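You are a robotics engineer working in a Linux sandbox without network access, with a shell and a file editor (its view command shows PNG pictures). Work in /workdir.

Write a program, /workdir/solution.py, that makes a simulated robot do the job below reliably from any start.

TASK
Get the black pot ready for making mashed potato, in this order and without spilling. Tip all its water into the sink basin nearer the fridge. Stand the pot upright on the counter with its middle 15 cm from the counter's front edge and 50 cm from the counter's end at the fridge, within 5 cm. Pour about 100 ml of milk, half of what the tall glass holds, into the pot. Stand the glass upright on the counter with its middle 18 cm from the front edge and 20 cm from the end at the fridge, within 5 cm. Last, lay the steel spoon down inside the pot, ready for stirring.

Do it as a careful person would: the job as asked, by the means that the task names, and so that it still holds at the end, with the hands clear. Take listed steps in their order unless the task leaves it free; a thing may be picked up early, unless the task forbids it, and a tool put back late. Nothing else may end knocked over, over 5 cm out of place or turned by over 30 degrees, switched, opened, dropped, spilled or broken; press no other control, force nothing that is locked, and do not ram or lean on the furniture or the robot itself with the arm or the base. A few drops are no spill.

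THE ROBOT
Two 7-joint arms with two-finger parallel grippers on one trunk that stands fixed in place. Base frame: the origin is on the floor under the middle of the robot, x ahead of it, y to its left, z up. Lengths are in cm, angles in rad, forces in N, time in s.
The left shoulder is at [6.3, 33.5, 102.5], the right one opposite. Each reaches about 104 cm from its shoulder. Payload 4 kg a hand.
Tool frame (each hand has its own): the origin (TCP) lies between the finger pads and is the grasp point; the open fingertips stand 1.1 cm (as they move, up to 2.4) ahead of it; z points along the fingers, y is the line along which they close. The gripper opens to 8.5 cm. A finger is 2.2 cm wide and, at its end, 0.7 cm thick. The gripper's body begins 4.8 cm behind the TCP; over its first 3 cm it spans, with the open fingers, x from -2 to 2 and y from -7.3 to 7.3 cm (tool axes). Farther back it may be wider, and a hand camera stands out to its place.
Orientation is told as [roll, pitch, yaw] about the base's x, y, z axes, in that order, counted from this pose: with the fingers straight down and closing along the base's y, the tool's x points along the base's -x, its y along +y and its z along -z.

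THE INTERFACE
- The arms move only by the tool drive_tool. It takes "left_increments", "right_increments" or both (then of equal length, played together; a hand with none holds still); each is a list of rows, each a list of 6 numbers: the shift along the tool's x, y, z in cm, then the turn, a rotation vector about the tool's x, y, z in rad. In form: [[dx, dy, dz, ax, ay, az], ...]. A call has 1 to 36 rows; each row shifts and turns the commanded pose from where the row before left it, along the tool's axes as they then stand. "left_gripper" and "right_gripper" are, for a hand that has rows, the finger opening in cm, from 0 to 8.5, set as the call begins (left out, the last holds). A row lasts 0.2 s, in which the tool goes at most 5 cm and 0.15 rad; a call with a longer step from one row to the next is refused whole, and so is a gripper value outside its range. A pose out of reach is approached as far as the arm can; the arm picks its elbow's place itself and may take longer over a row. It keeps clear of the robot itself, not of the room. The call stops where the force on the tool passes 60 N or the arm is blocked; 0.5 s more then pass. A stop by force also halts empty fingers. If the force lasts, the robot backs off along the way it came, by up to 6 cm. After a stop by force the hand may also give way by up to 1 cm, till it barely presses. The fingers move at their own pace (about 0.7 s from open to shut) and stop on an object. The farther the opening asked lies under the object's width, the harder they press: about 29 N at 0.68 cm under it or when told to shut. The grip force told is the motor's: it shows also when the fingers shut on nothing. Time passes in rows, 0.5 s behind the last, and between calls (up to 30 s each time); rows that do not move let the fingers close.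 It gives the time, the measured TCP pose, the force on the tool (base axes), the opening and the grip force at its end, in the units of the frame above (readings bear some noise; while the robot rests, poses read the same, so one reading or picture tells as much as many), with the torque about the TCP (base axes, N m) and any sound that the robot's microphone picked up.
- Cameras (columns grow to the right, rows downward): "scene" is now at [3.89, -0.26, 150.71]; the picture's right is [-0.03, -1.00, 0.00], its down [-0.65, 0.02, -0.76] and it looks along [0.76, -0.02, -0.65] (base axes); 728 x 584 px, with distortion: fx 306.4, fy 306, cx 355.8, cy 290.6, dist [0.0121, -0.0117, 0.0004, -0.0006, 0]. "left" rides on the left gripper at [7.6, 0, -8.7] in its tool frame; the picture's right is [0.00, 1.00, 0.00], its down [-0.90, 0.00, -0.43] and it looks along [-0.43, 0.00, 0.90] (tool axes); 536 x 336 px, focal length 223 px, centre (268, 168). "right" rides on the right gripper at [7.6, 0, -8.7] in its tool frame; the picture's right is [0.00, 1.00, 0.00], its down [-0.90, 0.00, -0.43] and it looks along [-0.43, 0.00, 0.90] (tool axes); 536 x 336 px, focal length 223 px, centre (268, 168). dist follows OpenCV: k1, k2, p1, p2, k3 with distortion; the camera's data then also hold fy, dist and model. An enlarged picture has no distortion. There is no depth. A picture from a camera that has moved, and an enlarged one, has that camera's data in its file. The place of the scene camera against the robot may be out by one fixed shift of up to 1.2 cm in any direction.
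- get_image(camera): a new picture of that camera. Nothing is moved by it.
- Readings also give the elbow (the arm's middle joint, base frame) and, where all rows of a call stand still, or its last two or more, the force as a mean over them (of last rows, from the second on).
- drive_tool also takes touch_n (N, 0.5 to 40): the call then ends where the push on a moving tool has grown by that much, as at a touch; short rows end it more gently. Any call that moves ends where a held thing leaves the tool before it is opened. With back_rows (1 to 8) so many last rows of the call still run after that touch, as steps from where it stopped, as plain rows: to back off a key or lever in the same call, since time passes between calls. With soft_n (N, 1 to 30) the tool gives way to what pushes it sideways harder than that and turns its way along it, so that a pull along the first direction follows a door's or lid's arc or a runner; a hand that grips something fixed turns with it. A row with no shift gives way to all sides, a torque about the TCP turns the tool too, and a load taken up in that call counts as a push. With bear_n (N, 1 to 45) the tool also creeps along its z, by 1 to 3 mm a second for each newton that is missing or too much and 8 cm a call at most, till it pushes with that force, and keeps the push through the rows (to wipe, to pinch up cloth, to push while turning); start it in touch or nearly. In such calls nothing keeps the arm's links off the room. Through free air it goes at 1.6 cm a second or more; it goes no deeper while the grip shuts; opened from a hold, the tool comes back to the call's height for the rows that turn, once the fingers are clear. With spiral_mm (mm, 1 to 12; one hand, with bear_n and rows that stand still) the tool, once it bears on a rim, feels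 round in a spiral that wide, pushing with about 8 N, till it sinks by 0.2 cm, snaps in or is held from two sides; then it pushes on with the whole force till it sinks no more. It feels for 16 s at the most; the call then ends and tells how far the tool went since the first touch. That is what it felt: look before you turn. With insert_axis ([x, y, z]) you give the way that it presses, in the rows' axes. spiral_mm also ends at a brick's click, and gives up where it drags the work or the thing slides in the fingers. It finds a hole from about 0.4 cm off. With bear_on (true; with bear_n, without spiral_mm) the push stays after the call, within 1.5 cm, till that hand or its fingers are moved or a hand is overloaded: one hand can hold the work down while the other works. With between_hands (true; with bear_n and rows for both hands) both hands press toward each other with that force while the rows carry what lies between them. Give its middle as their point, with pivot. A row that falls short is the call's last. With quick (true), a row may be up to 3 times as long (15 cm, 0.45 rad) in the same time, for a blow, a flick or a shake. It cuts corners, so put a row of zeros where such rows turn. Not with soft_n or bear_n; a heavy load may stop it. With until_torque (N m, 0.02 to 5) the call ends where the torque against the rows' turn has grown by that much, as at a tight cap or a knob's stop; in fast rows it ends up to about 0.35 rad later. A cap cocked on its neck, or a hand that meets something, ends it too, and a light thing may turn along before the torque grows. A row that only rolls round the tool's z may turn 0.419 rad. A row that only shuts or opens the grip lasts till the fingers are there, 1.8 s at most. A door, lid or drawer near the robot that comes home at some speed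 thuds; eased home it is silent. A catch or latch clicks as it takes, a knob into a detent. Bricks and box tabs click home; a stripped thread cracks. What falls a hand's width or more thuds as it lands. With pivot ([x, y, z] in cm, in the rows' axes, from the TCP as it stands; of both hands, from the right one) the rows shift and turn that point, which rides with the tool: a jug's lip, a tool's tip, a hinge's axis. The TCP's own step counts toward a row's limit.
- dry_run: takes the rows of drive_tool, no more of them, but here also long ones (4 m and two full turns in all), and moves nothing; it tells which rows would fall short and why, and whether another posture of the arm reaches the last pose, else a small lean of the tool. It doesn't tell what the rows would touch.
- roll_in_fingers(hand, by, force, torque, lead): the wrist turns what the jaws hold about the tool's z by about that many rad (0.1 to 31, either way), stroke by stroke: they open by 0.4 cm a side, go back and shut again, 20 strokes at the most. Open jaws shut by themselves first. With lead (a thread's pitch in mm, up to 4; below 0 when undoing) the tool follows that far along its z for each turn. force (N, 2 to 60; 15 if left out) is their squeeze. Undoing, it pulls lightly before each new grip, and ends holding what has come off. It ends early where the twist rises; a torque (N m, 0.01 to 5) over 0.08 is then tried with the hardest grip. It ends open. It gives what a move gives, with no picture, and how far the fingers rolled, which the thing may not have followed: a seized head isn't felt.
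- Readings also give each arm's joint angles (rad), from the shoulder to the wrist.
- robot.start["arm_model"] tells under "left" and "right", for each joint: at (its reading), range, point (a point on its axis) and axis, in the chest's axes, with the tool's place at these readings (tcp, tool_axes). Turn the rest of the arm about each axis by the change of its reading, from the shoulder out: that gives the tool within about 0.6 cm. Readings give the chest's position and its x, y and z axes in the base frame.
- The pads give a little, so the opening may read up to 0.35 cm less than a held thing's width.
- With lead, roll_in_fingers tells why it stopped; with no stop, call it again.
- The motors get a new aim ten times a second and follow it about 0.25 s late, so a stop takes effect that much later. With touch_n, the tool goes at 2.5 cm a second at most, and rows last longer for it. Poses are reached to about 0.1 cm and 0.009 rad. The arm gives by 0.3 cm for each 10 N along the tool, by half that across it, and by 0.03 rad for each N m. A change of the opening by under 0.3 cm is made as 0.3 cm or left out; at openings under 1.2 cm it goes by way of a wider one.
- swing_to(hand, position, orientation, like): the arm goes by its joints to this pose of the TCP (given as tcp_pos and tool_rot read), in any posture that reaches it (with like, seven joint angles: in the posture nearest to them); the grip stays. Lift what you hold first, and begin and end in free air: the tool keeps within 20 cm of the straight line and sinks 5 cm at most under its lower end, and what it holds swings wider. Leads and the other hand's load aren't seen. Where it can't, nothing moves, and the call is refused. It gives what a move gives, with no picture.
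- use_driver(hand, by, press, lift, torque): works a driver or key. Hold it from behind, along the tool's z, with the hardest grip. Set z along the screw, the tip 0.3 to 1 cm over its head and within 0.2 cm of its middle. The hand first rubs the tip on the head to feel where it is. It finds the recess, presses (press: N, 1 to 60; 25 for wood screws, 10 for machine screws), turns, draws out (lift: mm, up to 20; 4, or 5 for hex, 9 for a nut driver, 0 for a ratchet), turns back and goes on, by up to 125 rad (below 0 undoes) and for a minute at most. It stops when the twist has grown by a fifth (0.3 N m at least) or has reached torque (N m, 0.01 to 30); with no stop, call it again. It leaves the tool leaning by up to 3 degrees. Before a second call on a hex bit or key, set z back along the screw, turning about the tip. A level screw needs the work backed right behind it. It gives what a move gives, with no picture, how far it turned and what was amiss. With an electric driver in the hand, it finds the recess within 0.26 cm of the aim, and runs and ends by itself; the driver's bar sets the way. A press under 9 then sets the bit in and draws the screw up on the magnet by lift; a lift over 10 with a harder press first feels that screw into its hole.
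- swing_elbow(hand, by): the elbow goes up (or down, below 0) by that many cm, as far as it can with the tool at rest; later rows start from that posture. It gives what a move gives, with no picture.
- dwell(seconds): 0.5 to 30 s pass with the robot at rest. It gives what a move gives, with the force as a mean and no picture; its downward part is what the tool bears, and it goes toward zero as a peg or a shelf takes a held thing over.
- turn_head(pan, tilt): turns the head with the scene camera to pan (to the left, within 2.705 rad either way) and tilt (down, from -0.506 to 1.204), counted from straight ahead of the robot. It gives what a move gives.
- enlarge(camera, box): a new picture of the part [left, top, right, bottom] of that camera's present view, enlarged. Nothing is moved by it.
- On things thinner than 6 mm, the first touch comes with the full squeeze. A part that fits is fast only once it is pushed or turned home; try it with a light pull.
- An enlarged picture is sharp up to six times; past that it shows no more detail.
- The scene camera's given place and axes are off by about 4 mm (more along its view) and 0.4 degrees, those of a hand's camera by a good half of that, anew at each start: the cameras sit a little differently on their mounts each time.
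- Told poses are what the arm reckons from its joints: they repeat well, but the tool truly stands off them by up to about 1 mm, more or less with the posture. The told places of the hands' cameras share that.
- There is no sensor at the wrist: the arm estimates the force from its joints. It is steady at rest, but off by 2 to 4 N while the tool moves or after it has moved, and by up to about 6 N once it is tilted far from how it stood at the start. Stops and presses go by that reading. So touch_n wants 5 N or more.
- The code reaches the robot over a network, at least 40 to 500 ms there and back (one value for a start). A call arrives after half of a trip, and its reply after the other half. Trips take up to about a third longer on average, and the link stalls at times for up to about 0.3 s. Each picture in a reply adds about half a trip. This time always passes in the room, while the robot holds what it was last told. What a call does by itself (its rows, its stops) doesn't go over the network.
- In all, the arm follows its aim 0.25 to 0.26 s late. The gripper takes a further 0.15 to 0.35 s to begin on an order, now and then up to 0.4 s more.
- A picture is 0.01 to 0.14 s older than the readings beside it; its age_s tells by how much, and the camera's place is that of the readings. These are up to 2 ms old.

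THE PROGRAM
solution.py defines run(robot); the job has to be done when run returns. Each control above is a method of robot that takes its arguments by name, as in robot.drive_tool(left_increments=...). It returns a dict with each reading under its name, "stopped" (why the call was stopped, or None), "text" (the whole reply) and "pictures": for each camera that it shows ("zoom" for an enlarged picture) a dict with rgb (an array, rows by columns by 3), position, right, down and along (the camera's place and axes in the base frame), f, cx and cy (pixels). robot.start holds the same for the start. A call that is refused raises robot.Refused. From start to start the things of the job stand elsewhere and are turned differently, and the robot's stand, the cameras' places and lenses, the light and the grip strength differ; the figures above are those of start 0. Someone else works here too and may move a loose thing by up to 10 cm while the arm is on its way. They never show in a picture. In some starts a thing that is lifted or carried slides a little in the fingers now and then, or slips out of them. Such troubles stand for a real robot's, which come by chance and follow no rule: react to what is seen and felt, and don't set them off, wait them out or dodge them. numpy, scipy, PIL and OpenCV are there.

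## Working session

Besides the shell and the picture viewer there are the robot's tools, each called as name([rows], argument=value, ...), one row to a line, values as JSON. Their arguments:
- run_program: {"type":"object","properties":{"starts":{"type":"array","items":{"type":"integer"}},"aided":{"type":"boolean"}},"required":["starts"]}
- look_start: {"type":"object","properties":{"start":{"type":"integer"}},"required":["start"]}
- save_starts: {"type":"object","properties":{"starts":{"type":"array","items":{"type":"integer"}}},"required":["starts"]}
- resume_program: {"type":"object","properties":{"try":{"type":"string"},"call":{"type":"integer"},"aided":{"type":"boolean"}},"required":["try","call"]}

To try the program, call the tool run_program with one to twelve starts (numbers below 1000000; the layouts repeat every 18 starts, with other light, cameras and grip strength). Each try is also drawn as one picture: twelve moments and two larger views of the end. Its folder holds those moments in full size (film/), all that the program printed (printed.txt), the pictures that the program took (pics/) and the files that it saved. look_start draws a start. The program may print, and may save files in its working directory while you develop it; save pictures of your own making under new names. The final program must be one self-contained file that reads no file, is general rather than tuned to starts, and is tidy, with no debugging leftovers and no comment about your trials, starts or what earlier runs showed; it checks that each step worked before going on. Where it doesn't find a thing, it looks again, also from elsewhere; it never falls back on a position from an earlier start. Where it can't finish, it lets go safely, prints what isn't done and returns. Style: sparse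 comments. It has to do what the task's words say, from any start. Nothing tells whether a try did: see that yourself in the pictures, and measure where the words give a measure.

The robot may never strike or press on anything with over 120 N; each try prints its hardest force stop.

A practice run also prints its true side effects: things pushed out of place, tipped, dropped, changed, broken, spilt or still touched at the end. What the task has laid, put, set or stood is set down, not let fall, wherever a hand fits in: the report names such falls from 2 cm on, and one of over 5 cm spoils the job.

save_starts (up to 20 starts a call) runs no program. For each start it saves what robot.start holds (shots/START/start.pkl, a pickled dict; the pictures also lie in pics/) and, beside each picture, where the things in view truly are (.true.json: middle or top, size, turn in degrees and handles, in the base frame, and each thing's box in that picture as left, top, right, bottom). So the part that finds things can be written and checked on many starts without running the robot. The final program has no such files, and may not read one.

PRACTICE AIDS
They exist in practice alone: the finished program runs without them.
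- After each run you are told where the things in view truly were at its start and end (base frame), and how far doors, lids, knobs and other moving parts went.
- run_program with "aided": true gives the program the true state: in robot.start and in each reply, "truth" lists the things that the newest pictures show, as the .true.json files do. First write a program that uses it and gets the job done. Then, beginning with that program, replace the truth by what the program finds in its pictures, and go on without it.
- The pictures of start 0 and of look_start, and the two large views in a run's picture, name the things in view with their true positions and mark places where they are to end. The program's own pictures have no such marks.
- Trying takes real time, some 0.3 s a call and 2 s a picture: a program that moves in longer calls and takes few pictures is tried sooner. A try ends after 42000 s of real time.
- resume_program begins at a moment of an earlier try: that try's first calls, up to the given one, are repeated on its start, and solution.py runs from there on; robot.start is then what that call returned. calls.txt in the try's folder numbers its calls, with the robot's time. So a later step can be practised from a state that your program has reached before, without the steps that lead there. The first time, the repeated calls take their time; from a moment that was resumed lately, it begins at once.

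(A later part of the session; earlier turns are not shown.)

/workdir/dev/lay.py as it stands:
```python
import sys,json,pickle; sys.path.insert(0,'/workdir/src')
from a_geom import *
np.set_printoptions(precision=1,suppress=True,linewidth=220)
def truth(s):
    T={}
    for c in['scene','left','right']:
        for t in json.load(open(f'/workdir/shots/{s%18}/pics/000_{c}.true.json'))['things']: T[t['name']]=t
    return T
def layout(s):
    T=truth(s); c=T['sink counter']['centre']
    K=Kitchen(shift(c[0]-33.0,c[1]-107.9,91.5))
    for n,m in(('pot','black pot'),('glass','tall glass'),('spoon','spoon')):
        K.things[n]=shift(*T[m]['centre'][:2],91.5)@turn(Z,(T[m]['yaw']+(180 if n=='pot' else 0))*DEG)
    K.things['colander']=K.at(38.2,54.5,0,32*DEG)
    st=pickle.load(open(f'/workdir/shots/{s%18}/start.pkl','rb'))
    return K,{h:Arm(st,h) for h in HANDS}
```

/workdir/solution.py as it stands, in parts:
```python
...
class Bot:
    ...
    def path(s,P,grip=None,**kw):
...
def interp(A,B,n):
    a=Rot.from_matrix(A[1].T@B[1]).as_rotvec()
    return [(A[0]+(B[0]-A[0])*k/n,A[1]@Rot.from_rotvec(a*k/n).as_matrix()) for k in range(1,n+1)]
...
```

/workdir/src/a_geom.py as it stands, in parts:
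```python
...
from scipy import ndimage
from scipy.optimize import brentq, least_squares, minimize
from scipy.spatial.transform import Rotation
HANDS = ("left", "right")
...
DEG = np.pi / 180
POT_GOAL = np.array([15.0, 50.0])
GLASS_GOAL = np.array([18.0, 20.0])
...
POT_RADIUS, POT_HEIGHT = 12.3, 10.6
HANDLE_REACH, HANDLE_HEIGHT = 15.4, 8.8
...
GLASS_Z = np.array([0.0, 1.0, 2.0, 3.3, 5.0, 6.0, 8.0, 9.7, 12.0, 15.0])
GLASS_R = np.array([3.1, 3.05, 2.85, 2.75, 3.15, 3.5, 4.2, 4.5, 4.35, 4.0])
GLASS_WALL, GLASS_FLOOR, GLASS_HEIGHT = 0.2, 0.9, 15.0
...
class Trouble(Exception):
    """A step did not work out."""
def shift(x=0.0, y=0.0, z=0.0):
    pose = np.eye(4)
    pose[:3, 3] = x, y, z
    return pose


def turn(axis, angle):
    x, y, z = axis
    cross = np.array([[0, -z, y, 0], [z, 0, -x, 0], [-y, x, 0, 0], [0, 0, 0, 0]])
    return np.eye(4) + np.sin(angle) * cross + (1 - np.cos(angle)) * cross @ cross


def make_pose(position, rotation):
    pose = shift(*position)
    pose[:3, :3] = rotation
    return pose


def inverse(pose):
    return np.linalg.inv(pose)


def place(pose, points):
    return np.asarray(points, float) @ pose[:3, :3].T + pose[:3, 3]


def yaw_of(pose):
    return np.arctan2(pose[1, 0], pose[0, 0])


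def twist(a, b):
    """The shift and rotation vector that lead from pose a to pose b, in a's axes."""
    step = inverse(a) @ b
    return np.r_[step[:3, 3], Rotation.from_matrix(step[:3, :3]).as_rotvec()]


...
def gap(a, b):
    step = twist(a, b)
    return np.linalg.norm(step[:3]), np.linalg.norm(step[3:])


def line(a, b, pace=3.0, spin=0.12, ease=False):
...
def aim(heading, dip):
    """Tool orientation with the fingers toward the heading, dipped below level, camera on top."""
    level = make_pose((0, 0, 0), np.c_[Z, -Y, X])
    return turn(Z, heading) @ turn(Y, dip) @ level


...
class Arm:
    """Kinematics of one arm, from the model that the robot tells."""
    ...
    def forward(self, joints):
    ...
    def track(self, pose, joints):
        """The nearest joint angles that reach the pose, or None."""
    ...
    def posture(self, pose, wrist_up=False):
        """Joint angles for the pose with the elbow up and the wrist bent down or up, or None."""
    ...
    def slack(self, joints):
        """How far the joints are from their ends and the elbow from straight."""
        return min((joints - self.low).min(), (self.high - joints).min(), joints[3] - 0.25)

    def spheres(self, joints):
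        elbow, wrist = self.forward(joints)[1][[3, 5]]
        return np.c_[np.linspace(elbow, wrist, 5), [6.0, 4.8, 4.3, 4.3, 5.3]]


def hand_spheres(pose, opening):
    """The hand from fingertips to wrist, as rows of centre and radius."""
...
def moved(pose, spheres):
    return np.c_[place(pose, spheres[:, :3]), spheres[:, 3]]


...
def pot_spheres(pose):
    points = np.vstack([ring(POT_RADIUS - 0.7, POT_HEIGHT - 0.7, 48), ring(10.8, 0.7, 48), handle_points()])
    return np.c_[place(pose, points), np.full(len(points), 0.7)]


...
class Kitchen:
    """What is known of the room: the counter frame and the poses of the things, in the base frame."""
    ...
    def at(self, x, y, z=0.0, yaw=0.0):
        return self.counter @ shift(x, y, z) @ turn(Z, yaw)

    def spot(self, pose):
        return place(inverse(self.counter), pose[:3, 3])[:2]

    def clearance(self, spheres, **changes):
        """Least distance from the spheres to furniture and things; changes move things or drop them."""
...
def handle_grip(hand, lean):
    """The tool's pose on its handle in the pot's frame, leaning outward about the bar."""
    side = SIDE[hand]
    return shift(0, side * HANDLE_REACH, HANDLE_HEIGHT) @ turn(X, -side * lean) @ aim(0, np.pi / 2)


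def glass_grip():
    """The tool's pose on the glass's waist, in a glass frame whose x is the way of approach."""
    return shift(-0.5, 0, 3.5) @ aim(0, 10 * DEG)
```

```bash
cd /workdir/dev; cat > k4.py <<'EOF'
from lay import *
def check(K,A,h,P,w,up=False,**ch):
    q=A[h].posture(P,up)
    if q is None or A[h].slack(q)<0.05: return -9
    S=np.vstack([hand_spheres(P,w),A[h].spheres(q)])
    me=min((np.hypot(S[:,0]-6,S[:,1]+33)-5.5-S[:,3]).min(),(np.hypot(S[:,0]+2,S[:,1])-3.5-S[:,3]).min())
    return min(me-2,K.clearance(S,**ch))
phis=np.arange(-50,25,10); print(phis)
for s in range(18):
    K,A=layout(s); out=[];o2=[]
    G=K.spot(K.things['glass']); pot=K.at(14,51,0,(18 if G[0]<15 else -15)*DEG)
    for p in phis:
        out.append(min(check(K,A,'left',K.at(*G,0,p*DEG)@shift(-b,0,u)@glass_grip(),8.5,True,pot=pot,glass=None,spoon=None) for b,u in((0,0),(7,0),(7,14))))
        o2.append(min(check(K,A,'left',K.at(18,20,0,p*DEG)@shift(-b,0,u)@glass_grip(),8.5,True,pot=pot,glass=None,spoon=None) for b,u in((0,0),(7,0),(7,14))))
    p=phis[np.argmax(out)]; q=A['left'].posture(K.at(*G,0,p*DEG)@glass_grip(),True)
    print(s,G,np.array(out),np.array(o2)[:6],p,q,A['left'].forward(q)[1][3])
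for s in(2,3,4):
  K,A=layout(s)
  for p in(-50,-35,-20,-5,10):
    for sg in(1,-1):
      r=[]
      for t,dip,z in((0,0,20),(75,15,11)):
        P=K.at(14,51,z,p*DEG)@turn(X,-sg*t*DEG)@turn(Z,sg*dip*DEG)@shift(0,0,-7.5)@glass_grip()
        q=A['left'].posture(P,True); r.append(q)
      print(s,p,sg,*r,None if q is None else A['left'].forward(q)[1][[3,5]].ravel())
EOF
python3 k4.py
```

```text
[-50 -40 -30 -20 -10   0  10  20]
0 [21.9 26.7] [-6.1 -3.5 -2.3 -0.1  1.6  2.2  2.8 -9. ] [-2.1  1.3  2.7  4.9  0.6 -1.7] 10 [ 1.2  1.3  0.   0.8 -1.7 -1.3  1.1] [ 19.8  -4.9 114.4]
1 [ 6.1 28.2] [  1.4   3.4   0.7  -1.8  -3.   -4.5 -11.2  -8.8] [-0.1  3.4  5.   4.9  0.6 -1.7] -40 [ 1.2  0.8  0.   2.  -0.6 -1.2  0.2] [ 17.    3.7 130.5]
2 [29.  25.8] [-7.  -6.1 -4.5 -1.9  1.6  2.8 -9.  -9. ] [-2.1  1.3  2.7  4.9  5.2  3.3] 0 [ 1.1  1.3  0.   0.7 -1.5 -1.   1.2] [ 26.5  -2.1 113.5]
3 [22.4 28.3] [-7.2 -5.2 -3.1 -1.5  0.5  1.5  0.2  0. ] [-2.1  1.3  2.7  2.8  0.6 -4.9] 0 [ 1.3  1.   0.   1.4 -1.4 -1.2  0.7] [ 17.8  -0.7 124.8]
4 [35.2 21.3] [-6.5 -6.  -6.  -1.2  2.4  2.6 -9.  -9. ] [-2.1  1.3  2.7  2.4 -3.4 -6.7] 0 [ 1.1  1.4  0.   0.5 -1.6 -1.1  1.3] [ 24.1  -4.3 109.8]
5 [ 8.  24.8] [  2.5   4.6   1.8  -0.6  -1.6  -7.9 -10.4  -9. ] [-0.1  3.4  5.   4.9  0.6 -1.7] -40 [ 1.2  0.9  0.   1.9 -0.6 -1.1  0.2] [ 17.8   3.  129.5]
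6 [25.6 15.9] [-5.  -1.1  3.7  6.9  9.3 -9.  -9.  -9. ] [-2.1  1.3  2.7  4.9  5.1  3.3] -10 [ 1.1  1.4  0.   0.4 -1.6 -0.9  1.4] [ 24.5  -4.2 108.9]
7 [ 9.4 22.1] [ 3.5  2.3 -1.  -3.  -3.9 -9.5 -8.5 -9. ] [-0.1  3.4  4.8  2.4 -3.4 -6.7] -50 [ 1.2  0.9  0.   1.9 -0.4 -1.1  0.1] [ 18.1   3.4 129.8]
8 [ 9.7 29.7] [-2.2 -0.2 -0.3 -2.8 -4.  -3.7 -9.3 -9.5] [-0.1  3.4  4.8  2.4 -3.4 -6.7] -40 [ 1.2  0.8  0.   2.1 -0.6 -1.2  0.1] [ 16.3   3.8 130.9]
9 [31.1 24.3] [-7.  -6.1 -4.5 -1.7  2.4  4.2 -9.  -9. ] [-2.1  1.3  2.7  4.9  0.6 -1.7] 0 [ 1.1  1.3  0.   0.7 -1.5 -1.1  1.2] [ 24.8  -3.  113.5]
10 [ 8.9 22.9] [ 3.2  5.7  5.8  3.3 -0.6 -5.2 -4.4 -9. ] [-0.1  3.4  5.   6.3  5.1  3.3] -30 [ 1.2  0.9  0.   1.6 -0.8 -1.   0.4] [ 18.7   1.2 127. ]
11 [ 4.8 29.7] [ 1.4  3.  -0.2 -2.7 -3.9 -3.7 -9.3 -9.5] [-0.1  3.4  5.   4.9  0.6 -1.7] -40 [ 1.2  0.8  0.   2.1 -0.6 -1.2  0.1] [ 16.4   3.8 130.9]
12 [25.2 26. ] [-7.  -4.2 -3.2 -0.7  1.6  2.9  4.3 -9. ] [-2.1  1.3  2.7  4.9  0.6 -1.7] 10 [ 1.2  1.3  0.   0.6 -1.7 -1.3  1.2] [ 21.6  -4.9 111.8]
13 [26.8 27.3] [-7.5 -6.  -3.2 -2.5  0.4  2.1  2.7 -9. ] [-2.1  1.3  2.7  2.4 -3.4 -6.7] 10 [ 1.2  1.3  0.   0.8 -1.7 -1.3  1.1] [ 19.8  -4.7 115.1]
14 [13.4 26.8] [-2.7 -0.1  1.9  3.2  1.8 -3.4 -5.7 -9. ] [-0.1  3.4  5.   4.9  0.6 -1.7] -20 [ 1.3  0.9  0.   1.6 -1.1 -1.1  0.5] [ 16.8   0.6 127. ]
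15 [15.  28.9] [-5.3 -2.8 -0.7  0.9 -0.3 -0.8 -4.6 -7.3] [-2.1  1.3  2.7  2.8  0.6 -4.9] -20 [ 1.3  0.9  0.   1.9 -1.  -1.2  0.3] [ 15.4   2.4 129.8]
16 [28.  23.9] [-7.  -5.  -3.9  0.2  2.2  4.3 -9.  -9. ] [-2.1  1.3  2.7  4.9  0.6 -1.7] 0 [ 1.1  1.3  0.   0.8 -1.5 -1.1  1.1] [ 23.1  -3.4 114.8]
17 [ 4.6 22.4] [ 6.6  2.4 -0.9 -2.9 -3.6 -9.5 -8.4 -9. ] [-0.1  3.4  5.   4.9  0.6 -1.7] -50 [ 1.2  0.9  0.   1.9 -0.4 -1.1  0.1] [ 18.3   3.5 129.9]
2 -50 1 [ 0.4  0.4  0.   2.2  0.6 -1.  -0.3] [ 0.4  0.5  0.   2.2  0.7 -0.9 -1.6] [ 24.9  25.8 139.4  36.3  20.5 110.6]
2 -50 -1 [ 0.4  0.4  0.   2.2  0.6 -1.  -0.3] [ 0.4  0.5  0.   2.2  0.5 -0.9  1.1] [ 25.4  26.5 139.2  37.4  21.4 110.6]
2 -35 1 [ 0.6  0.4  0.   2.3  0.  -0.9 -0. ] [ 0.6  0.5  0.   2.3  0.1 -0.9 -1.4] [ 22.1  22.  139.8  31.2  14.6 110.6]
2 -35 -1 [ 0.6  0.4  0.   2.3  0.  -0.9 -0. ] [ 0.6  0.5  0.   2.3 -0.1 -0.9  1.4] [ 22.6  22.8 139.8  32.   15.8 110.6]
2 -20 1 [ 0.9  0.4  0.   2.2 -0.6 -1.   0.3] [ 0.9  0.5  0.   2.2 -0.5 -0.9 -1.1] [ 19.8  17.8 139.2  27.7   7.6 110.6]
2 -20 -1 [ 0.9  0.4  0.   2.2 -0.6 -1.   0.3] [ 0.8  0.5  0.   2.2 -0.7 -0.9  1.6] [ 20.1  18.6 139.4  28.2   9.  110.6]
2 -5 1 [ 1.   0.5  0.   2.1 -1.1 -1.1  0.5] [ 1.   0.6  0.   2.  -1.  -1.  -0.9] [ 18.4  13.7 137.7  26.2  -0.1 110.6]
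2 -5 -1 [ 1.   0.5  0.   2.1 -1.1 -1.1  0.5] [ 1.   0.6  0.   2.1 -1.2 -1.   1.8] [ 18.6  14.5 138.1  26.3   1.4 110.6]
2 10 1 [ 1.1  0.6  0.   1.8 -1.5 -1.3  0.7] [ 1.1  0.7  0.   1.8 -1.4 -1.1 -0.7] [ 18.4   9.7 135.2  26.7  -7.9 110.6]
2 10 -1 [ 1.1  0.6  0.   1.8 -1.5 -1.3  0.7] [ 1.1  0.7  0.   1.8 -1.6 -1.2  2. ] [ 18.3  10.5 135.8  26.5  -6.4 110.6]
3 -50 1 None None None
3 -50 -1 None None None
3 -35 1 None None None
3 -35 -1 None None None
3 -20 1 [ 1.1  0.3  0.   2.5 -0.8 -1.2  0.2] [ 1.1  0.4  0.   2.5 -0.6 -1.1 -1.2] [ 14.7  19.  141.2  17.7  12.6 110.6]
3 -20 -1 [ 1.1  0.3  0.   2.5 -0.8 -1.2  0.2] None None
3 -5 1 [ 1.2  0.4  0.   2.3 -1.3 -1.2  0.4] [ 1.2  0.5  0.   2.3 -1.2 -1.1 -1. ] [ 13.   15.4 140.1  16.2   4.9 110.6]
3 -5 -1 [ 1.2  0.4  0.   2.3 -1.3 -1.2  0.4] [ 1.2  0.5  0.   2.4 -1.3 -1.2  1.7] [ 13.1  16.1 140.3  16.3   6.4 110.6]
3 10 1 [ 1.3  0.5  0.   2.1 -1.6 -1.4  0.6] [ 1.3  0.6  0.   2.1 -1.5 -1.2 -0.8] [ 12.9  11.8 138.1  16.7  -2.9 110.6]
3 10 -1 [ 1.3  0.5  0.   2.1 -1.6 -1.4  0.6] [ 1.3  0.5  0.   2.1 -1.7 -1.3  1.8] [ 12.8  12.4 138.6  16.5  -1.4 110.6]
4 -50 1 [ 0.5  0.3  0.   2.5  0.4 -1.1 -0.1] [ 0.6  0.4  0.   2.5  0.5 -1.1 -1.5] [ 20.4  24.8 141.2  26.3  20.5 110.6]
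4 -50 -1 [ 0.5  0.3  0.   2.5  0.4 -1.1 -0.1] [ 0.5  0.4  0.   2.5  0.3 -1.   1.3] [ 21.   25.5 141.1  27.4  21.4 110.6]
4 -35 1 [ 0.9  0.3  0.   2.5 -0.3 -1.1  0.1] [ 0.9  0.4  0.   2.5 -0.2 -1.  -1.3] [ 16.9  20.6 141.2  21.2  14.6 110.6]
4 -35 -1 [ 0.9  0.3  0.   2.5 -0.3 -1.1  0.1] [ 0.8  0.4  0.   2.5 -0.3 -1.1  1.4] [ 17.6  21.3 141.2  22.   15.8 110.6]
4 -20 1 [ 1.1  0.4  0.   2.4 -0.9 -1.1  0.3] [ 1.1  0.4  0.   2.4 -0.8 -1.  -1.1] [ 14.1  16.7 140.5  17.7   7.5 110.6]
4 -20 -1 [ 1.1  0.4  0.   2.4 -0.9 -1.1  0.3] [ 1.1  0.4  0.   2.4 -0.9 -1.1  1.6] [ 14.5  17.4 140.6  18.2   9.  110.6]
4 -5 1 [ 1.3  0.5  0.   2.2 -1.3 -1.2  0.5] [ 1.3  0.5  0.   2.2 -1.2 -1.1 -0.9] [ 12.7  13.  138.9  16.2  -0.1 110.6]
4 -5 -1 [ 1.3  0.5  0.   2.2 -1.3 -1.2  0.5] [ 1.3  0.5  0.   2.2 -1.4 -1.2  1.8] [ 12.9  13.7 139.3  16.3   1.4 110.6]
4 10 1 [ 1.3  0.6  0.   1.9 -1.6 -1.4  0.7] [ 1.3  0.6  0.   1.9 -1.6 -1.2 -0.7] [ 12.8   9.3 136.6  16.8  -7.9 110.6]
4 10 -1 [ 1.3  0.6  0.   1.9 -1.6 -1.4  0.7] [ 1.3  0.6  0.   2.  -1.7 -1.3  1.9] [ 12.7  10.  137.1  16.5  -6.4 110.6]
```

```bash
cd /workdir/dev; cat > k5.py <<'EOF'
from lay import *
np.set_printoptions(precision=2)
keys=[(0,-10,6,15),(12,-2,15,13.5),(35,8,19,11),(55,13,19,8),(75,15,19,6.5),(92,15,19,6),(108,15,19,6)]
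def pose(K,t,x,y,z,yaw): return K.at(10.2+x,75.5+y,z,yaw*DEG)@turn(Y,-t*DEG)@shift(12.3,0,-10.6)
for h,leans in(('left',(15,22,30)),('right',(15,22,30))):
  for lean in leans:
    for yaw in(-5,-12,-20):
      S=[];C=[]
      for s in(2,3,4):
        K,A=layout(s); sl=[];cl=[]
        for k in keys:
            P=pose(K,*k,yaw); T=P@handle_grip(h,lean*DEG); q=A[h].posture(T)
            if q is None: q=A[h].posture(T,True)
            sl.append(-9 if q is None else min(q[3]-.25,2.04-abs(q[5])))
            sp=np.vstack([hand_spheres(T,1.5),moved(T,np.array([[0,0,-31,5.3]]))]); cl.append(min(K.clearance(np.vstack([sp,pot_spheres(P)]),pot=None),(sp[:,2]-sp[:,3]).min()-91.5))
        S.append(sl);C.append(cl)
      print(h,lean,yaw,np.min(S,0),np.min(C,0).round(1))
print([(pot_spheres(pose(K,*k,0))[:,2].min()-92.2).round(1) for k in keys])
EOF
python3 k5.py
```

```text
left 15 -5 [0.47 0.47 0.61 0.96 0.85 0.57 0.25] [ 9.9 10.4  6.2  4.6  4.6  6.4  3.7]
left 15 -12 [0.42 0.39 0.44 0.79 0.76 0.52 0.24] [9.  9.8 4.9 3.7 5.  6.6 3.7]
left 15 -20 [0.36 0.28 0.17 0.57 0.66 0.45 0.21] [8.3 9.6 3.2 3.2 3.6 6.5 3.7]
left 22 -5 [0.4  0.36 0.46 0.79 0.72 0.5  0.23] [ 9.9 10.4  6.2  4.6  4.6  6.4  4.1]
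left 22 -12 [0.34 0.25 0.21 0.61 0.63 0.44 0.2 ] [9.  9.1 4.4 3.8 5.  6.6 4.1]
left 22 -20 [ 0.26  0.03 -9.    0.32  0.52  0.36  0.15] [8.3 8.6 2.4 3.1 3.8 6.6 4.1]
left 30 -5 [0.32 0.22 0.23 0.61 0.58 0.4  0.18] [ 9.9 10.3  6.1  4.6  4.6  6.4  4.7]
left 30 -12 [ 0.24  0.06 -9.    0.35  0.48  0.33  0.14] [9.  8.4 3.8 4.  5.1 6.6 4.7]
left 30 -20 [ 0.15 -9.   -9.   -9.    0.36  0.25  0.08] [8.3 7.7 1.6 2.6 4.  6.7 4.7]
right 15 -5 [ 0.57 -9.   -9.    0.3   0.7   0.87  0.57] [9.7 9.9 6.2 4.6 4.6 6.4 3.7]
right 15 -12 [ 0.73  0.07 -9.    0.27  0.58  0.7   0.5 ] [ 9.  10.2  6.   4.2  6.   6.6  3.7]
right 15 -20 [ 0.82  0.32 -9.    0.13  0.34  0.42  0.42] [ 8.3 10.1  6.1  4.   4.9  7.5  3.7]
right 22 -5 [ 0.74  0.17 -0.01  0.52  0.84  0.94  0.61] [9.6 9.5 6.2 4.6 4.6 6.4 4.1]
right 22 -12 [0.9  0.42 0.19 0.52 0.78 0.84 0.56] [ 9.  10.2  6.   4.2  6.   6.6  4.1]
right 22 -20 [1.   0.59 0.28 0.47 0.62 0.68 0.49] [ 8.3 10.1  6.1  4.   4.9  7.5  4.1]
right 30 -5 [0.91 0.47 0.35 0.68 0.96 1.01 0.66] [9.4 8.9 6.2 4.6 4.6 6.4 4.7]
right 30 -12 [1.07 0.67 0.49 0.72 0.94 0.93 0.62] [9.  9.9 6.  4.2 6.  6.6 4.7]
right 30 -20 [1.19 0.83 0.58 0.71 0.85 0.81 0.56] [ 8.3 10.1  6.1  4.   4.9  7.5  4.7]
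[np.float64(4.4), np.float64(3.4), np.float64(3.1), np.float64(2.9), np.float64(4.7), np.float64(6.0), np.float64(6.2)]
```

```bash
cd /workdir/src; cat > c_body.py <<'EOF'


class Body:
    """Moves the arms along lists of tool poses and keeps track of what was commanded."""

    def __init__(self, robot):
        self.robot = robot
        self.reading = robot.start
        self.arms = {hand: Arm(robot.start, hand) for hand in HANDS}
        self.pose = {hand: self.measured(hand) for hand in HANDS}

    def measured(self, hand):
        rotation = Rotation.from_euler("xyz", self.reading[hand + "_tool_rot"]).as_matrix()
        return make_pose(self.reading[hand + "_tcp_pos"], rotation @ np.diag([-1, 1, -1]))

    def joints(self, hand):
        return np.array(self.reading[hand + "_joint angles"])

    def width(self, hand):
        return self.reading[hand + "_gripper_width"]

    def spheres(self, hand, joints=None, opening=None):
        joints = self.joints(hand) if joints is None else joints
        tool = self.arms[hand].forward(joints)[0]
        return np.vstack([hand_spheres(tool, opening or self.width(hand)), self.arms[hand].spheres(joints)])

    def follow(self, paths, grips=None, touch=None):
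        """Plays the paths together. Returns True if a touch ended them."""
        count = max(map(len, paths.values()))
        paths = {hand: path + path[-1:] * (count - len(path)) for hand, path in paths.items()}
        options = {hand + "_gripper": opening for hand, opening in (grips or {}).items()}
        if touch:
            options["touch_n"] = touch
        for first in range(0, count, 36):
            parts = {hand: [self.pose[hand]] + path[first:first + 36] for hand, path in paths.items()}
            rows = {hand + "_increments": [twist(a, b).tolist() for a, b in zip(part, part[1:])]
                    for hand, part in parts.items()}
            self.reading = self.robot.drive_tool(**rows, **options)
            stopped = self.reading["stopped"]
            astray = [hand for hand, part in parts.items() if not self.settle(hand, part, stopped)]
            if stopped and touch and "as much as was asked" in stopped:
                return True
            if stopped or astray:
                raise Trouble(stopped or f"the {astray[0]} hand fell short of its pose")
        return False

    def settle(self, hand, path, stopped):
        """Notes where on the path the commanded pose has ended. False if the hand is not there."""
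        measured, pose = self.measured(hand), path[-1]
        if stopped:
            fine = [step for a, b in zip(path, path[1:]) for step in line(a, b, 0.05, 0.01)]
            pose = min(fine, key=lambda step: np.dot(gap(step, measured), (1, 5)))
        distance, angle = gap(pose, measured)
        arrived = distance < 1.3 and angle < 0.08
        self.pose[hand] = pose if arrived else measured
        return arrived

    def move(self, goals, pace=3.0, spin=0.12, grips=None, touch=None):
        """Straight, eased moves that end together."""
        paths = {hand: line(self.pose[hand], goal, pace, spin, ease=not touch) for hand, goal in goals.items()}
        return self.follow(paths, grips, touch)

    def grip(self, grips):
        self.follow({hand: [self.pose[hand]] * 5 for hand in grips}, grips)

    def travel(self, routes, goals, grips=None):
        """Follows routes of joint angles to the goal poses and ends in the routes' last postures."""
        paths = {}
        for hand, route in routes.items():
            poses = [self.pose[hand]] + [self.arms[hand].forward(q)[0] for q in route[1:-1]] + [goals[hand]]
            paths[hand] = [step for a, b in zip(poses, poses[1:]) for step in line(a, b, 4.5, 0.145)]
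        self.follow(paths, grips)
        for hand, route in routes.items():
            elbow = self.arms[hand].forward(route[-1])[1][3]
            wrist_error = np.abs(self.joints(hand) - route[-1])[4:].max()
            if np.linalg.norm(elbow - self.reading[hand + "_elbow"]) > 7 or wrist_error > 1.2:
                self.swing(hand, goals[hand], route[-1])

    def swing(self, hand, pose, joints):
        angles = Rotation.from_matrix(pose[:3, :3] @ np.diag([-1, 1, -1])).as_euler("xyz")
        self.reading = self.robot.swing_to(hand=hand, position=pose[:3, 3].tolist(),
                                           orientation=angles.tolist(), like=joints.tolist())
        self.pose[hand] = pose
        if not self.settle(hand, [pose], None) or self.reading["stopped"]:
            raise Trouble(self.reading["stopped"] or f"the {hand} arm did not take its posture")
EOF
cat > d_job.py <<'EOF'


def milk_volume(level):
    heights = np.linspace(GLASS_FLOOR, level, 200)
    areas = np.pi * (np.interp(heights, GLASS_Z, GLASS_R) - GLASS_WALL) ** 2
    return areas.mean() * (level - GLASS_FLOOR)


def kept_volume(tilt):
    """What the glass holds below its lip at this tilt."""
    heights = np.linspace(GLASS_FLOOR, GLASS_HEIGHT, 300)
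    radii = np.interp(heights, GLASS_Z, GLASS_R) - GLASS_WALL
    chord = np.clip((radii[-1] - (GLASS_HEIGHT - heights) / np.tan(tilt)) / radii, -1, 1)
    areas = radii ** 2 * (np.arccos(chord) - chord * np.sqrt(1 - chord ** 2))
    return areas.mean() * (GLASS_HEIGHT - GLASS_FLOOR)


GLANCE = {"left": shift(42, 16, 122) @ aim(-80 * DEG, 50 * DEG),
          "right": shift(42, -24, 122) @ aim(80 * DEG, 55 * DEG)}
REST = {"left": shift(32, 34, 124) @ aim(-25 * DEG, 42 * DEG),
        "right": shift(30, -38, 126) @ aim(22 * DEG, 38 * DEG)}
HUB = {"left": np.array([0.3, -0.1, 0, 2.0, 0, 0, 0.3]), "right": np.array([0.5, -0.1, 0, 2.0, 0, 0, 0.3])}
TRUNK = np.array([[x, y, z, r] for x, y, r, top in ((6, 33, 5.5, 106), (6, -33, 5.5, 106), (-2, 0, 3.5, 150))
                  for z in range(85, top, 4)])

# The pot's way over the basin: tilt in degrees, and the pouring lip from the basin's near corner.
TIPPING = np.array([[0, -10, 5, 14.5], [12, -3, 13, 13], [35, 7, 17, 10.5], [55, 13, 18.5, 7.5],
                    [75, 15, 19, 5.5], [92, 15, 19, 5], [107, 15, 19, 5]])
HANDLE_OPENING, GLASS_OPENING, SPOON_OPENING = 3.0, 8.5, 2.6


def eased(keys, count):
    """Rows of a table, interpolated along a path that starts and ends at rest."""
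    shares = np.arange(1, count + 1) / count
    shares = shares ** 2 * (3 - 2 * shares)
    return PchipInterpolator(np.linspace(0, 1, len(keys)), keys)(shares)


class Job:
    def __init__(self, robot):
        self.robot = robot
        self.body = Body(robot)
        self.eyes = Eyes(self.body)
        self.kitchen = None
        self.basin = None
        self.level = None

    # Planning

    def room(self, hand, joints, opening=None, alone=True, **changes):
        """Clearance of an arm in this posture from the kitchen and the rest of the robot."""
        spheres = self.body.spheres(hand, joints, opening)
        others = np.vstack([TRUNK] + [self.body.spheres(other) for other in HANDS if alone and other != hand])
        apart = np.linalg.norm(spheres[:, None, :3] - others[:, :3], axis=2) - spheres[:, 3:] - others[:, 3]
        return min(self.kitchen.clearance(spheres, **changes), apart.min() - 2)

    def room_at(self, hand, poses, opening, wrist_up=False, **changes):
        """Least clearance over tool poses; far below zero where one is out of reach."""
        arm, least = self.body.arms[hand], np.inf
        for pose in poses:
            joints = arm.posture(pose, wrist_up)
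            if joints is None or arm.slack(joints) < 0.05:
                return -np.inf
            least = min(least, self.room(hand, joints, opening, False, **changes), 30 * arm.slack(joints))
        return least

    def route(self, hand, goal, wrist_up, alone):
        """The simplest clear way to the goal, as joint angles."""
        arm, start = self.body.arms[hand], self.body.joints(hand)
        end = arm.posture(goal, wrist_up)
        if end is None:
            raise Trouble(f"a pose is out of the {hand} arm's reach")
        options = [[]]
        for rise in (6, 12, 20):
            raised = [arm.track(shift(z=rise) @ pose, q) for pose, q in ((self.body.pose[hand], start), (goal, end))]
            options += [raised[:1], raised[1:], raised, [raised[0], HUB[hand], raised[1]]]
        options.insert(1, [HUB[hand]])
        best = -np.inf, None
        for vias in options:
            keys = [start] + [q for q in vias if q is not None] + [end]
            route = [start] + [q for a, b in zip(keys, keys[1:])
                               for q in np.linspace(a, b, int(np.linalg.norm(b - a) / 0.11) + 2)[1:]]
            if self.kitchen is None:
                return route
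            rooms = [self.room(hand, q, alone=alone) for q in route]
            heights = [arm.forward(q)[0][2, 3] for q in route]
            if min(heights) < min(heights[0], heights[-1]) - 4:
                continue
            if min(rooms) > min(4, rooms[0] - 0.3, rooms[-1] - 0.3):
                return route
            best = max(best, (min(rooms), route), key=lambda option: option[0])
        if best[0] < 0.5:
            raise Trouble(f"no clear way for the {hand} arm")
        return best[1]

    def travel(self, goals, wrist_up=False, grips=None):
        routes = {hand: self.route(hand, goal, wrist_up, len(goals) == 1) for hand, goal in goals.items()}
        self.body.travel(routes, goals, grips)

    def rest(self, *hands):
        goals = {hand: REST[hand] for hand in hands if gap(self.body.pose[hand], REST[hand])[0] > 1}
        if goals:
            self.travel(goals)

    # Looking

    def survey(self):
        self.robot.turn_head(pan=0.0, tilt=0.75)
        self.travel(GLANCE)
        views = [self.eyes.take(hand) for hand in HANDS]
        self.travel(REST)
        views += [self.eyes.take(camera) for camera in HANDS + ("scene",)]
        views += [self.eyes.zoom("scene", (55, y, 92), 30) for y in (-28, 22)]
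        self.kitchen = Kitchen(self.eyes.true("counter"))
        self.basin = np.array([10.2, 75.5])
        self.kitchen.things["colander"] = self.kitchen.at(38.2, 54.5, 0, 32 * DEG)
        for name in ("pot", "glass", "spoon"):
            self.locate(name, ["scene"])

    def locate(self, name, cameras):
        pose = self.kitchen.things.get(name, self.eyes.true(name))
        height, radius = {"pot": (7, 19), "glass": (7.5, 10), "spoon": (1, 12)}[name]
        for camera in cameras:
            self.eyes.zoom(camera, place(pose, (0, 0, height)), radius)
        self.kitchen.things[name] = self.eyes.true(name)
        return self.kitchen.things[name]

    # The pot

    def pot_room(self, pot, grips):
        return min(self.room_at(hand, [pot @ grip, pot @ grip @ shift(z=-3.5)], HANDLE_OPENING, pot=None)
                   for hand, grip in grips.items())

    def tipped(self, key):
        tilt, x, y, z = key
        lip = self.kitchen.at(self.basin[0] + x, self.basin[1] + y, z, -12 * DEG)
        return lip @ turn(Y, -tilt * DEG) @ shift(POT_RADIUS, 0, -POT_HEIGHT)

    def grasp_pot(self):
        for _ in range(5):
            pot = self.kitchen.things["pot"]
            options = [{"left": handle_grip("left", 18 * DEG), "right": handle_grip("right", lean * DEG)}
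                       for lean in (30, 26, 22, 19)]
            grips = max(options, key=lambda option: min(2, self.pot_room(pot, option)))
            print("pot room", self.pot_room(pot, grips))
            self.travel({hand: shift(z=4) @ pot @ grips[hand] @ shift(z=-3.5) for hand in HANDS},
                        grips=dict.fromkeys(HANDS, HANDLE_OPENING))
            seen = self.locate("pot", HANDS + ("scene",))
            if np.dot(gap(pot, seen), (1, HANDLE_REACH)) > 1.5:
                continue
            self.body.move({hand: seen @ grips[hand] @ shift(z=-3.5) for hand in HANDS}, 2)
            self.body.move({hand: seen @ grips[hand] for hand in HANDS}, 0.5, touch=10)
            self.body.grip(dict.fromkeys(HANDS, 0.0))
            if all(1.1 < self.body.width(hand) < 1.9 for hand in HANDS):
                return seen, grips
        raise Trouble("could not take the pot by both handles")

    def carry_pot(self, poses, grips, touch=None):
        return self.body.follow({hand: [pose @ grips[hand] for pose in poses] for hand in HANDS}, touch=touch)

    def pot_stand(self, grips):
        """The pose near the goal that leaves most room for the hands now and at the glass."""
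        options = []
        for side, yaw in product((0, 1.5, 3), np.arange(-24, 25, 6)):
            pot = self.kitchen.at(POT_GOAL[0] - 1, POT_GOAL[1] + side, 0, yaw * DEG)
            room = min(self.pot_room(pot, grips), self.kitchen.clearance(pot_spheres(pot), pot=None, colander=None))
            options.append((room, 0.3 * side, pot))
        options.sort(key=lambda option: option[1] - min(option[0], 3.5))
        best = -np.inf, None
        for room, cost, pot in options:
            if min(room, 3) - cost > best[0]:
                room = min(room, self.glass_way(self.kitchen.things["glass"], ["left"], pot=pot)[0])
                best = max(best, (min(room, 3) - cost, pot), key=lambda option: option[0])
        print("stand", best[0], self.kitchen.spot(best[1]), yaw_of(best[1]) / DEG)
        return best[1]

    def empty_pot(self):
        pot, grips = self.grasp_pot()
        lifted = shift(-1.5, 0, 3.5) @ pot
        self.carry_pot(line(pot, shift(z=3.5) @ pot, 0.8, ease=True), grips)
        self.eyes.take("left")
        self.carry_pot(line(shift(z=3.5) @ pot, self.tipped(TIPPING[0]), 2.5, 0.06, ease=True), grips)
        self.carry_pot([self.tipped(key) for key in eased(TIPPING[:3], 18)], grips)
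        self.eyes.take("left")
        self.carry_pot([self.tipped(key) for key in eased(TIPPING[2:5], 32)], grips)
        self.carry_pot([self.tipped(key) for key in eased(TIPPING[4:], 24)], grips)
        self.robot.dwell(seconds=4)
        self.eyes.take("left")
        self.eyes.take("right")
        self.eyes.zoom("scene", self.tipped(TIPPING[-1])[:3, 3], 30)
        self.carry_pot([self.tipped(key) for key in eased(TIPPING[::-1], 32)], grips)
        self.eyes.take("left")
        self.eyes.take("right")
        self.locate("glass", ["scene"])
        stand = self.pot_stand(grips)
        self.carry_pot(line(self.tipped(TIPPING[0]), shift(-1, 0, 3) @ stand, 2.5, 0.06, ease=True), grips)
        self.carry_pot(line(shift(-1, 0, 3) @ stand, shift(z=1) @ stand, 0.8, ease=True), grips)
        self.carry_pot(line(shift(z=1) @ stand, shift(z=-0.6) @ stand, 0.15), grips, touch=7)
        self.body.grip(dict.fromkeys(HANDS, HANDLE_OPENING))
        self.kitchen.things["pot"] = stand
        self.body.move({hand: self.body.pose[hand] @ shift(z=-3.5) for hand in HANDS}, 1.5)
        self.body.move({hand: shift(z=5) @ self.body.pose[hand] for hand in HANDS}, 2)
        self.rest(*HANDS)
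        self.body.grip(dict.fromkeys(HANDS, GLASS_OPENING))
        self.locate("pot", ["scene"])

    # The glass

    def glass_way(self, glass, hands, **changes):
        """The roomiest level approach to the glass: clearance, hand and the glass's frame turned to it."""
        options = []
        for hand, heading in product(hands, np.arange(-60, 36, 4) * DEG):
            frame = shift(*glass[:3, 3]) @ turn(Z, heading)
            poses = [frame @ shift(-back, 0, up) @ glass_grip() for back, up in ((0, 0), (7, 0), (7, 5), (7, 13))]
            options.append((self.room_at(hand, poses, GLASS_OPENING, True, glass=None, spoon=None, **changes),
                            hand, frame))
        return max(options, key=lambda option: option[0])

    def grasp_glass(self):
        self.locate("glass", ["scene", "right"])
        for _ in range(5):
            glass = self.kitchen.things["glass"]
            room, hand, frame = self.glass_way(glass, ["left"])
            print("glass room", room, yaw_of(frame) / DEG)
            self.travel({hand: frame @ shift(-7, 0, 14) @ glass_grip()}, True, {hand: GLASS_OPENING})
            seen = self.locate("glass", HANDS)
            if np.linalg.norm(seen[:3, 3] - glass[:3, 3]) > 1:
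                continue
            self.body.move({hand: frame @ shift(-7, 0, 0) @ glass_grip()}, 2.5)
            seen = self.locate("glass", HANDS)
            if np.linalg.norm(seen[:3, 3] - glass[:3, 3]) > 1:
                self.body.move({hand: shift(z=14) @ self.body.pose[hand]}, 2.5)
                continue
            self.body.move({hand: frame @ glass_grip()}, 1.5)
            self.body.grip({hand: 0.0})
            self.locate("glass", HANDS)
            if 5.2 < self.body.width(hand) < 6.6:
                return hand, frame
        raise Trouble("could not take the glass")

    def pouring(self, frame, tilt):
        """The glass's pose over the pot at a tilt; it sinks into the pot as it lies over."""
        degrees = tilt / DEG
        height = np.interp(degrees, (0, 25, 50, 68), (20.5, 19.5, 16.5, 13.0))
        dip = np.interp(degrees, (20, 60), (0, 12 * DEG))
        return frame @ shift(1, 0, height) @ turn(X, tilt) @ turn(Z, -dip) @ shift(z=-GLASS_HEIGHT / 2)

    def pour_milk(self):
        hand, frame = self.grasp_glass()
        grip = glass_grip()
        over = shift(*self.kitchen.things["pot"][:3, 3]) @ turn(Z, -5 * DEG)
        self.body.move({hand: shift(z=13) @ frame @ grip}, 1.5)
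        self.body.move({hand: self.pouring(over, 0) @ grip}, 1.8, 0.06)
        self.kitchen.things["glass"] = self.pouring(over, 0)
        self.robot.dwell(seconds=1)
        self.locate("glass", HANDS + ("scene",))
        for kept in (150, 100):
            tilt = brentq(lambda angle: kept_volume(angle) - kept, 0.5, 1.57)
            print("tilt", tilt / DEG)
            self.body.follow({hand: [self.pouring(over, t) @ grip for t in eased([0, tilt - 0.15], 20)]})
            self.body.follow({hand: [self.pouring(over, t) @ grip for t in eased([tilt - 0.15, tilt], 12)]})
            self.eyes.zoom("scene", over[:3, 3] + [0, 0, 10], 16)
            self.robot.dwell(seconds=5)
            self.eyes.zoom("right", over[:3, 3] + [0, 0, 10], 16)
            self.body.follow({hand: [self.pouring(over, t) @ grip for t in eased([tilt, 0], 22)]})
            self.robot.dwell(seconds=1)
            self.locate("glass", HANDS + ("scene",))
        room, _, stand = self.glass_way(self.kitchen.at(*GLASS_GOAL), [hand])
        print("stand room", room, yaw_of(stand) / DEG)
        self.body.move({hand: shift(z=13) @ stand @ grip}, 1.8, 0.06)
        self.body.move({hand: shift(z=1) @ stand @ grip}, 1.5)
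        self.body.move({hand: shift(z=-0.5) @ stand @ grip}, 0.15, touch=6)
        self.body.grip({hand: GLASS_OPENING})
        self.kitchen.things["glass"] = stand
        self.body.move({hand: stand @ shift(-7, 0, 0) @ grip}, 1.5)
        self.locate("glass", HANDS)
        self.body.move({hand: stand @ shift(-7, 0, 14) @ grip}, 2.5)
        self.rest(hand)
        self.locate("glass", ["scene", "right"])

    # The spoon

    def lay_spoon(self):
        hand = "right"
        self.locate("spoon", ["scene", "right"])
        for _ in range(5):
            spoon = self.kitchen.things["spoon"]
            options = []
            for flip, roll, pitch in product((0, np.pi), (0, -7, 7, -14, 14), (0, 10)):
                grip = turn(Z, flip) @ turn(X, roll * DEG) @ aim(0, (90 - pitch) * DEG) @ shift(z=-2.4)
                tips = hand_spheres(grip, SPOON_OPENING)
                grip = shift(-0.5, 0, 0.2 - (tips[:, 2] - tips[:, 3]).min()) @ grip
                poses = [shift(z=up) @ spoon @ grip for up in (0, 4, 8, 17)]
                room = self.room_at(hand, poses, SPOON_OPENING, spoon=None)
                joints = self.body.arms[hand].posture(poses[0])
                if joints is not None:
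                    options.append((min(room, 2.5) - 0.04 * abs(roll) - 0.03 * pitch - 0.1 * abs(joints[6]), grip, room, flip, roll, pitch))
            _, grip, *info = max(options, key=lambda option: option[0])
            print("spoon", info)
            self.travel({hand: shift(z=17) @ spoon @ grip}, grips={hand: SPOON_OPENING})
            self.locate("spoon", ["right"])
            self.body.move({hand: shift(z=5) @ spoon @ grip})
            seen = self.locate("spoon", ["scene", "right"])
            if np.dot(gap(spoon, seen), (1, 5)) > 1:
                self.body.move({hand: shift(z=17) @ spoon @ grip})
                continue
            self.body.move({hand: shift(z=1) @ seen @ grip}, 1.5)
            self.body.move({hand: shift(z=-0.8) @ seen @ grip}, 0.15, touch=6)
            print("touch at", (self.body.pose[hand] - seen @ grip)[2, 3])
            self.body.move({hand: shift(z=0.25) @ self.body.pose[hand]})
            self.body.grip({hand: 0.0})
            self.body.move({hand: shift(z=3) @ seen @ grip}, 1)
            self.eyes.take(hand)
            self.body.move({hand: shift(z=17) @ seen @ grip}, 2.5)
            pot = self.kitchen.things["pot"]
            options = []
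            for yaw in np.arange(0, 360, 15) * DEG:
                lying = shift(*pot[:3, 3]) @ turn(Z, yaw) @ shift(z=0.4)
                room = self.room_at(hand, [shift(z=up) @ lying @ grip for up in (0, 17)], SPOON_OPENING, pot=None)
                options.append((min(room, 4) - gap(lying, seen)[1], lying))
            lying = max(options, key=lambda option: option[0])[1]
            self.body.move({hand: shift(z=17) @ lying @ grip})
            self.locate("pot", ["scene", "left", "right"])
            self.body.move({hand: shift(z=1) @ lying @ grip}, 2)
            self.body.move({hand: shift(z=-1) @ lying @ grip}, 0.15, touch=6)
            print("touch at", (self.body.pose[hand] - lying @ grip)[2, 3])
            self.body.move({hand: shift(z=0.2) @ self.body.pose[hand]})
            self.body.grip({hand: SPOON_OPENING})
            self.body.move({hand: shift(z=17) @ lying @ grip})
            self.eyes.take(hand)
            self.rest(hand)
            self.locate("pot", ["scene"])
            return


def run(robot):
    job = Job(robot)
    job.survey()
    job.empty_pot()
    job.pour_milk()
    job.lay_spoon()
EOF
cat > b_eyes_stub.py <<'EOF'


class Eyes:
    NAMES = {"pot": "black pot", "glass": "tall glass", "spoon": "spoon", "counter": "sink counter"}

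    def __init__(self, body):
        self.body = body; self.robot = body.robot; self.T = {}; self.last = {}
        self.note(self.robot.start)
        for h in HANDS: self.keep(h, self.robot.start["pictures"][h])

    def keep(self, camera, c):
        P = make_pose(c["position"], np.c_[c["right"], c["down"], c["along"]])
        self.last[camera] = c, (P if camera == "scene" else inverse(self.body.measured(camera)) @ P)

    def note(self, d):
        for t in d.get("truth") or []: self.T[t["name"]] = t

    def take(self, camera):
        d = self.robot.get_image(camera=camera); self.note(d); self.keep(camera, d["pictures"][camera])

    def zoom(self, camera, point, radius):
        c, P = self.last[camera]
        if camera != "scene": P = self.body.measured(camera) @ P
        x, y, z = place(inverse(P), point)
        H, W = c["rgb"].shape[:2]
        r = radius * c["f"] / max(z, 1)
        if r > H * 0.45: return self.take(camera)
        w = r * W / H
        u = np.clip(c["cx"] + c["f"] * x / z, w, W - w); v = np.clip(c["cy"] + c["f"] * y / z, r, H - r)
        self.note(self.robot.enlarge(camera=camera, box=[int(u - w), int(v - r), int(u + w), int(v + r)]))

    def true(self, name):
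        t = self.T[self.NAMES[name]]; c = t["centre"]
        if name == "counter": return shift(c[0] - 33.0, c[1] - 107.9, 91.5)
        return shift(c[0], c[1], t["foot_top_z"][0]) @ turn(Z, (t["yaw"] + (180 if name == "pot" else 0)) * DEG)
EOF
cat > z_log.py <<'EOF'


class Logged:
    def __init__(self, robot):
        self._r = robot; self.start = robot.start; self.Refused = robot.Refused; self.log = [("start", {}, robot.start)]; self.seen = {}

    def __getattr__(self, name):
        def call(**kw):
            d = getattr(self._r, name)(**kw); self.log.append((name, kw, d)); n = len(self.log) - 1
            if name in ("drive_tool", "swing_to"):
                hs = [h for h in HANDS if h + "_increments" in kw or kw.get("hand") == h]
                print(n, name, "t", d["t"], len(kw.get(hs[0] + "_increments", [])), "STOP " + d["stopped"] if d["stopped"] else "")
                for h in hs:
                    print("     ", h[0], d[h + "_tcp_pos"], "F", d[h + "_ft_force"], "w", d[h + "_gripper_width"], d[h + "_grasp_force"], "q", np.round(d[h + "_joint angles"], 2).tolist())
            elif name in ("get_image", "enlarge"): print(n, name, kw)
            for l in d["text"].split("\n"):
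                if not l.startswith(("t:", "left_", "right_", "chest", "head", "taken", "left joints", "right joints")): print("   NOTE", l)
            for t in d.get("truth") or []:
                if t["name"] in ("black pot", "tall glass", "spoon", "colander"):
                    v = (t["centre"], t["yaw"], t.get("tilt"))
                    if self.seen.get(t["name"]) != v: print("   TRUE", t["name"], *v)
                    self.seen[t["name"]] = v
            return d
        return call


_run = run


def run(robot):
    import pickle, traceback
    np.set_printoptions(precision=2, suppress=True)
    r = Logged(robot)
    try:
        _run(r)
    except Exception:
        print(traceback.format_exc())
    with open("log.pkl", "wb") as f: pickle.dump(r.log, f)
    print("." * 1500)
EOF
sed -i 's/^from scipy.optimize/from scipy.interpolate import PchipInterpolator\nfrom scipy.optimize/' a_geom.py
cat a_geom.py b_eyes_stub.py c_body.py d_job.py z_log.py > ../solution.py
```

```text
(no output)
```

run_program(starts=[1], aided=true)

```text
start 1: the program ran to its end; ended at 252 s after 106 calls; force stops 0; side effects: freezer door is still touched; picture: runs/006_start1/film.png
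truly, at the start (base frame, cm): black pot middle [50.6, 4.5, 96.8], turned -163.0 degrees; far sink bowl middle [69.3, 41.8, 83.0], turned 180.0 degrees; sink counter middle [70.1, 54.9, 94.6], turned 180.0 degrees; tall glass middle [43.2, -24.8, 99.0], turned -73.0 degrees; counter beside the fridge top [57.0, -31.0, 91.5], turned 180.0 degrees; spoon middle [54.6, -47.4, 92.4], turned -151.0 degrees; dishwasher program dial middle [39.5, -15.0, 79.5], turned to 0.0 degrees (shut 0.0, open 240.0)
truly, at the end (base frame, cm): black pot middle [50.8, -2.6, 96.8], turned -168.0 degrees; far sink bowl middle [69.3, 41.8, 83.0], turned 180.0 degrees; sink counter middle [70.1, 54.9, 94.6], turned 180.0 degrees; tall glass middle [55.0, -33.1, 99.0], turned -46.0 degrees; counter beside the fridge top [57.0, -31.0, 91.5], turned 180.0 degrees; spoon middle [54.6, -47.4, 92.4], turned -151.0 degrees; lid middle [76.2, -43.0, 111.7], turned -158.0 degrees; pink dishcloth middle [41.7, 54.7, 92.8], its own corners [[45.3, 59.4, 92.2], [44.8, 59.7, 92.6], [43.4, 61.2, 92.6], [45.3, 59.6, 93.7]], 28% lying open; dressing bottle middle [76.2, -43.0, 101.9], turned -158.0 degrees; lid middle [90.2, -42.5, 115.9], turned 172.0 degrees
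truly, parts that move: dishwasher program dial turns from 0 (shut) to 240 (open) degrees: 0 at the start, 0 to 0 on the way, 0 at the end; dishwasher power button slides from 0 (shut) to 2 (open) mm: -0 at the start, -0 to -0 on the way, -0 at the end; dishwasher start button slides from 0 (shut) to 2 (open) mm: -0 at the start, -0 to -0 on the way, -0 at the end; tap spout turns from -60 (shut) to 60 (open) degrees: 14 at the start, 14 to 14 on the way, 14 at the end; tap lever turns from 0 (shut) to 70 (open) degrees: 0 at the start, 0 to 0 on the way, 0 at the end
was blocked (forearm on something outside); the commanded pose is now the measured one
Traceback (most recent call last):
  File "solution.py", line 752, in run
    _run(r)
    ~~~~^^^
  File "solution.py", line 717, in run
    job.lay_spoon()
    ~~~~~~~~~~~~~^^
  File "solution.py", line 676, in lay_spoon
    self.travel({hand: shift(z=17) @ spoon @ grip}, grips={hand: SPOON_OPENING})
    ~~~~~~~~~~~^^^^^^^^^^^^^^^^^^^^^^^^^^^^^^^^^^^^^^^^^^^^^^^^^^^^^^^^^^^^^^^^^
  File "solution.py", line 474, in travel
    self.body.travel(routes, goals, grips)
    ~~~~~~~~~~~~~~~~^^^^^^^^^^^^^^^^^^^^^^
  File "solution.py", line 368, in travel
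    self.swing(hand, goals[hand], route[-1])
    ~~~~~~~~~~^^^^^^^^^^^^^^^^^^^^^^^^^^^^^^
  File "solution.py", line 376, in swing
    raise Trouble(self.reading["stopped"] or f"the {hand} arm did not take its posture")
<run_path>.Trouble: stopped (right hand): the arm was blocked (forearm on something outside); the commanded pose is now the measured one

............................................................................................................................................................................................................................................................................................................................................................................................................................................................................................................................................................................................................................................................................................................................................................................................................................................................................................................................................................................................................................................................................................................................................................................................................................................................................................................................................................................................................................................................................................................................................................
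```

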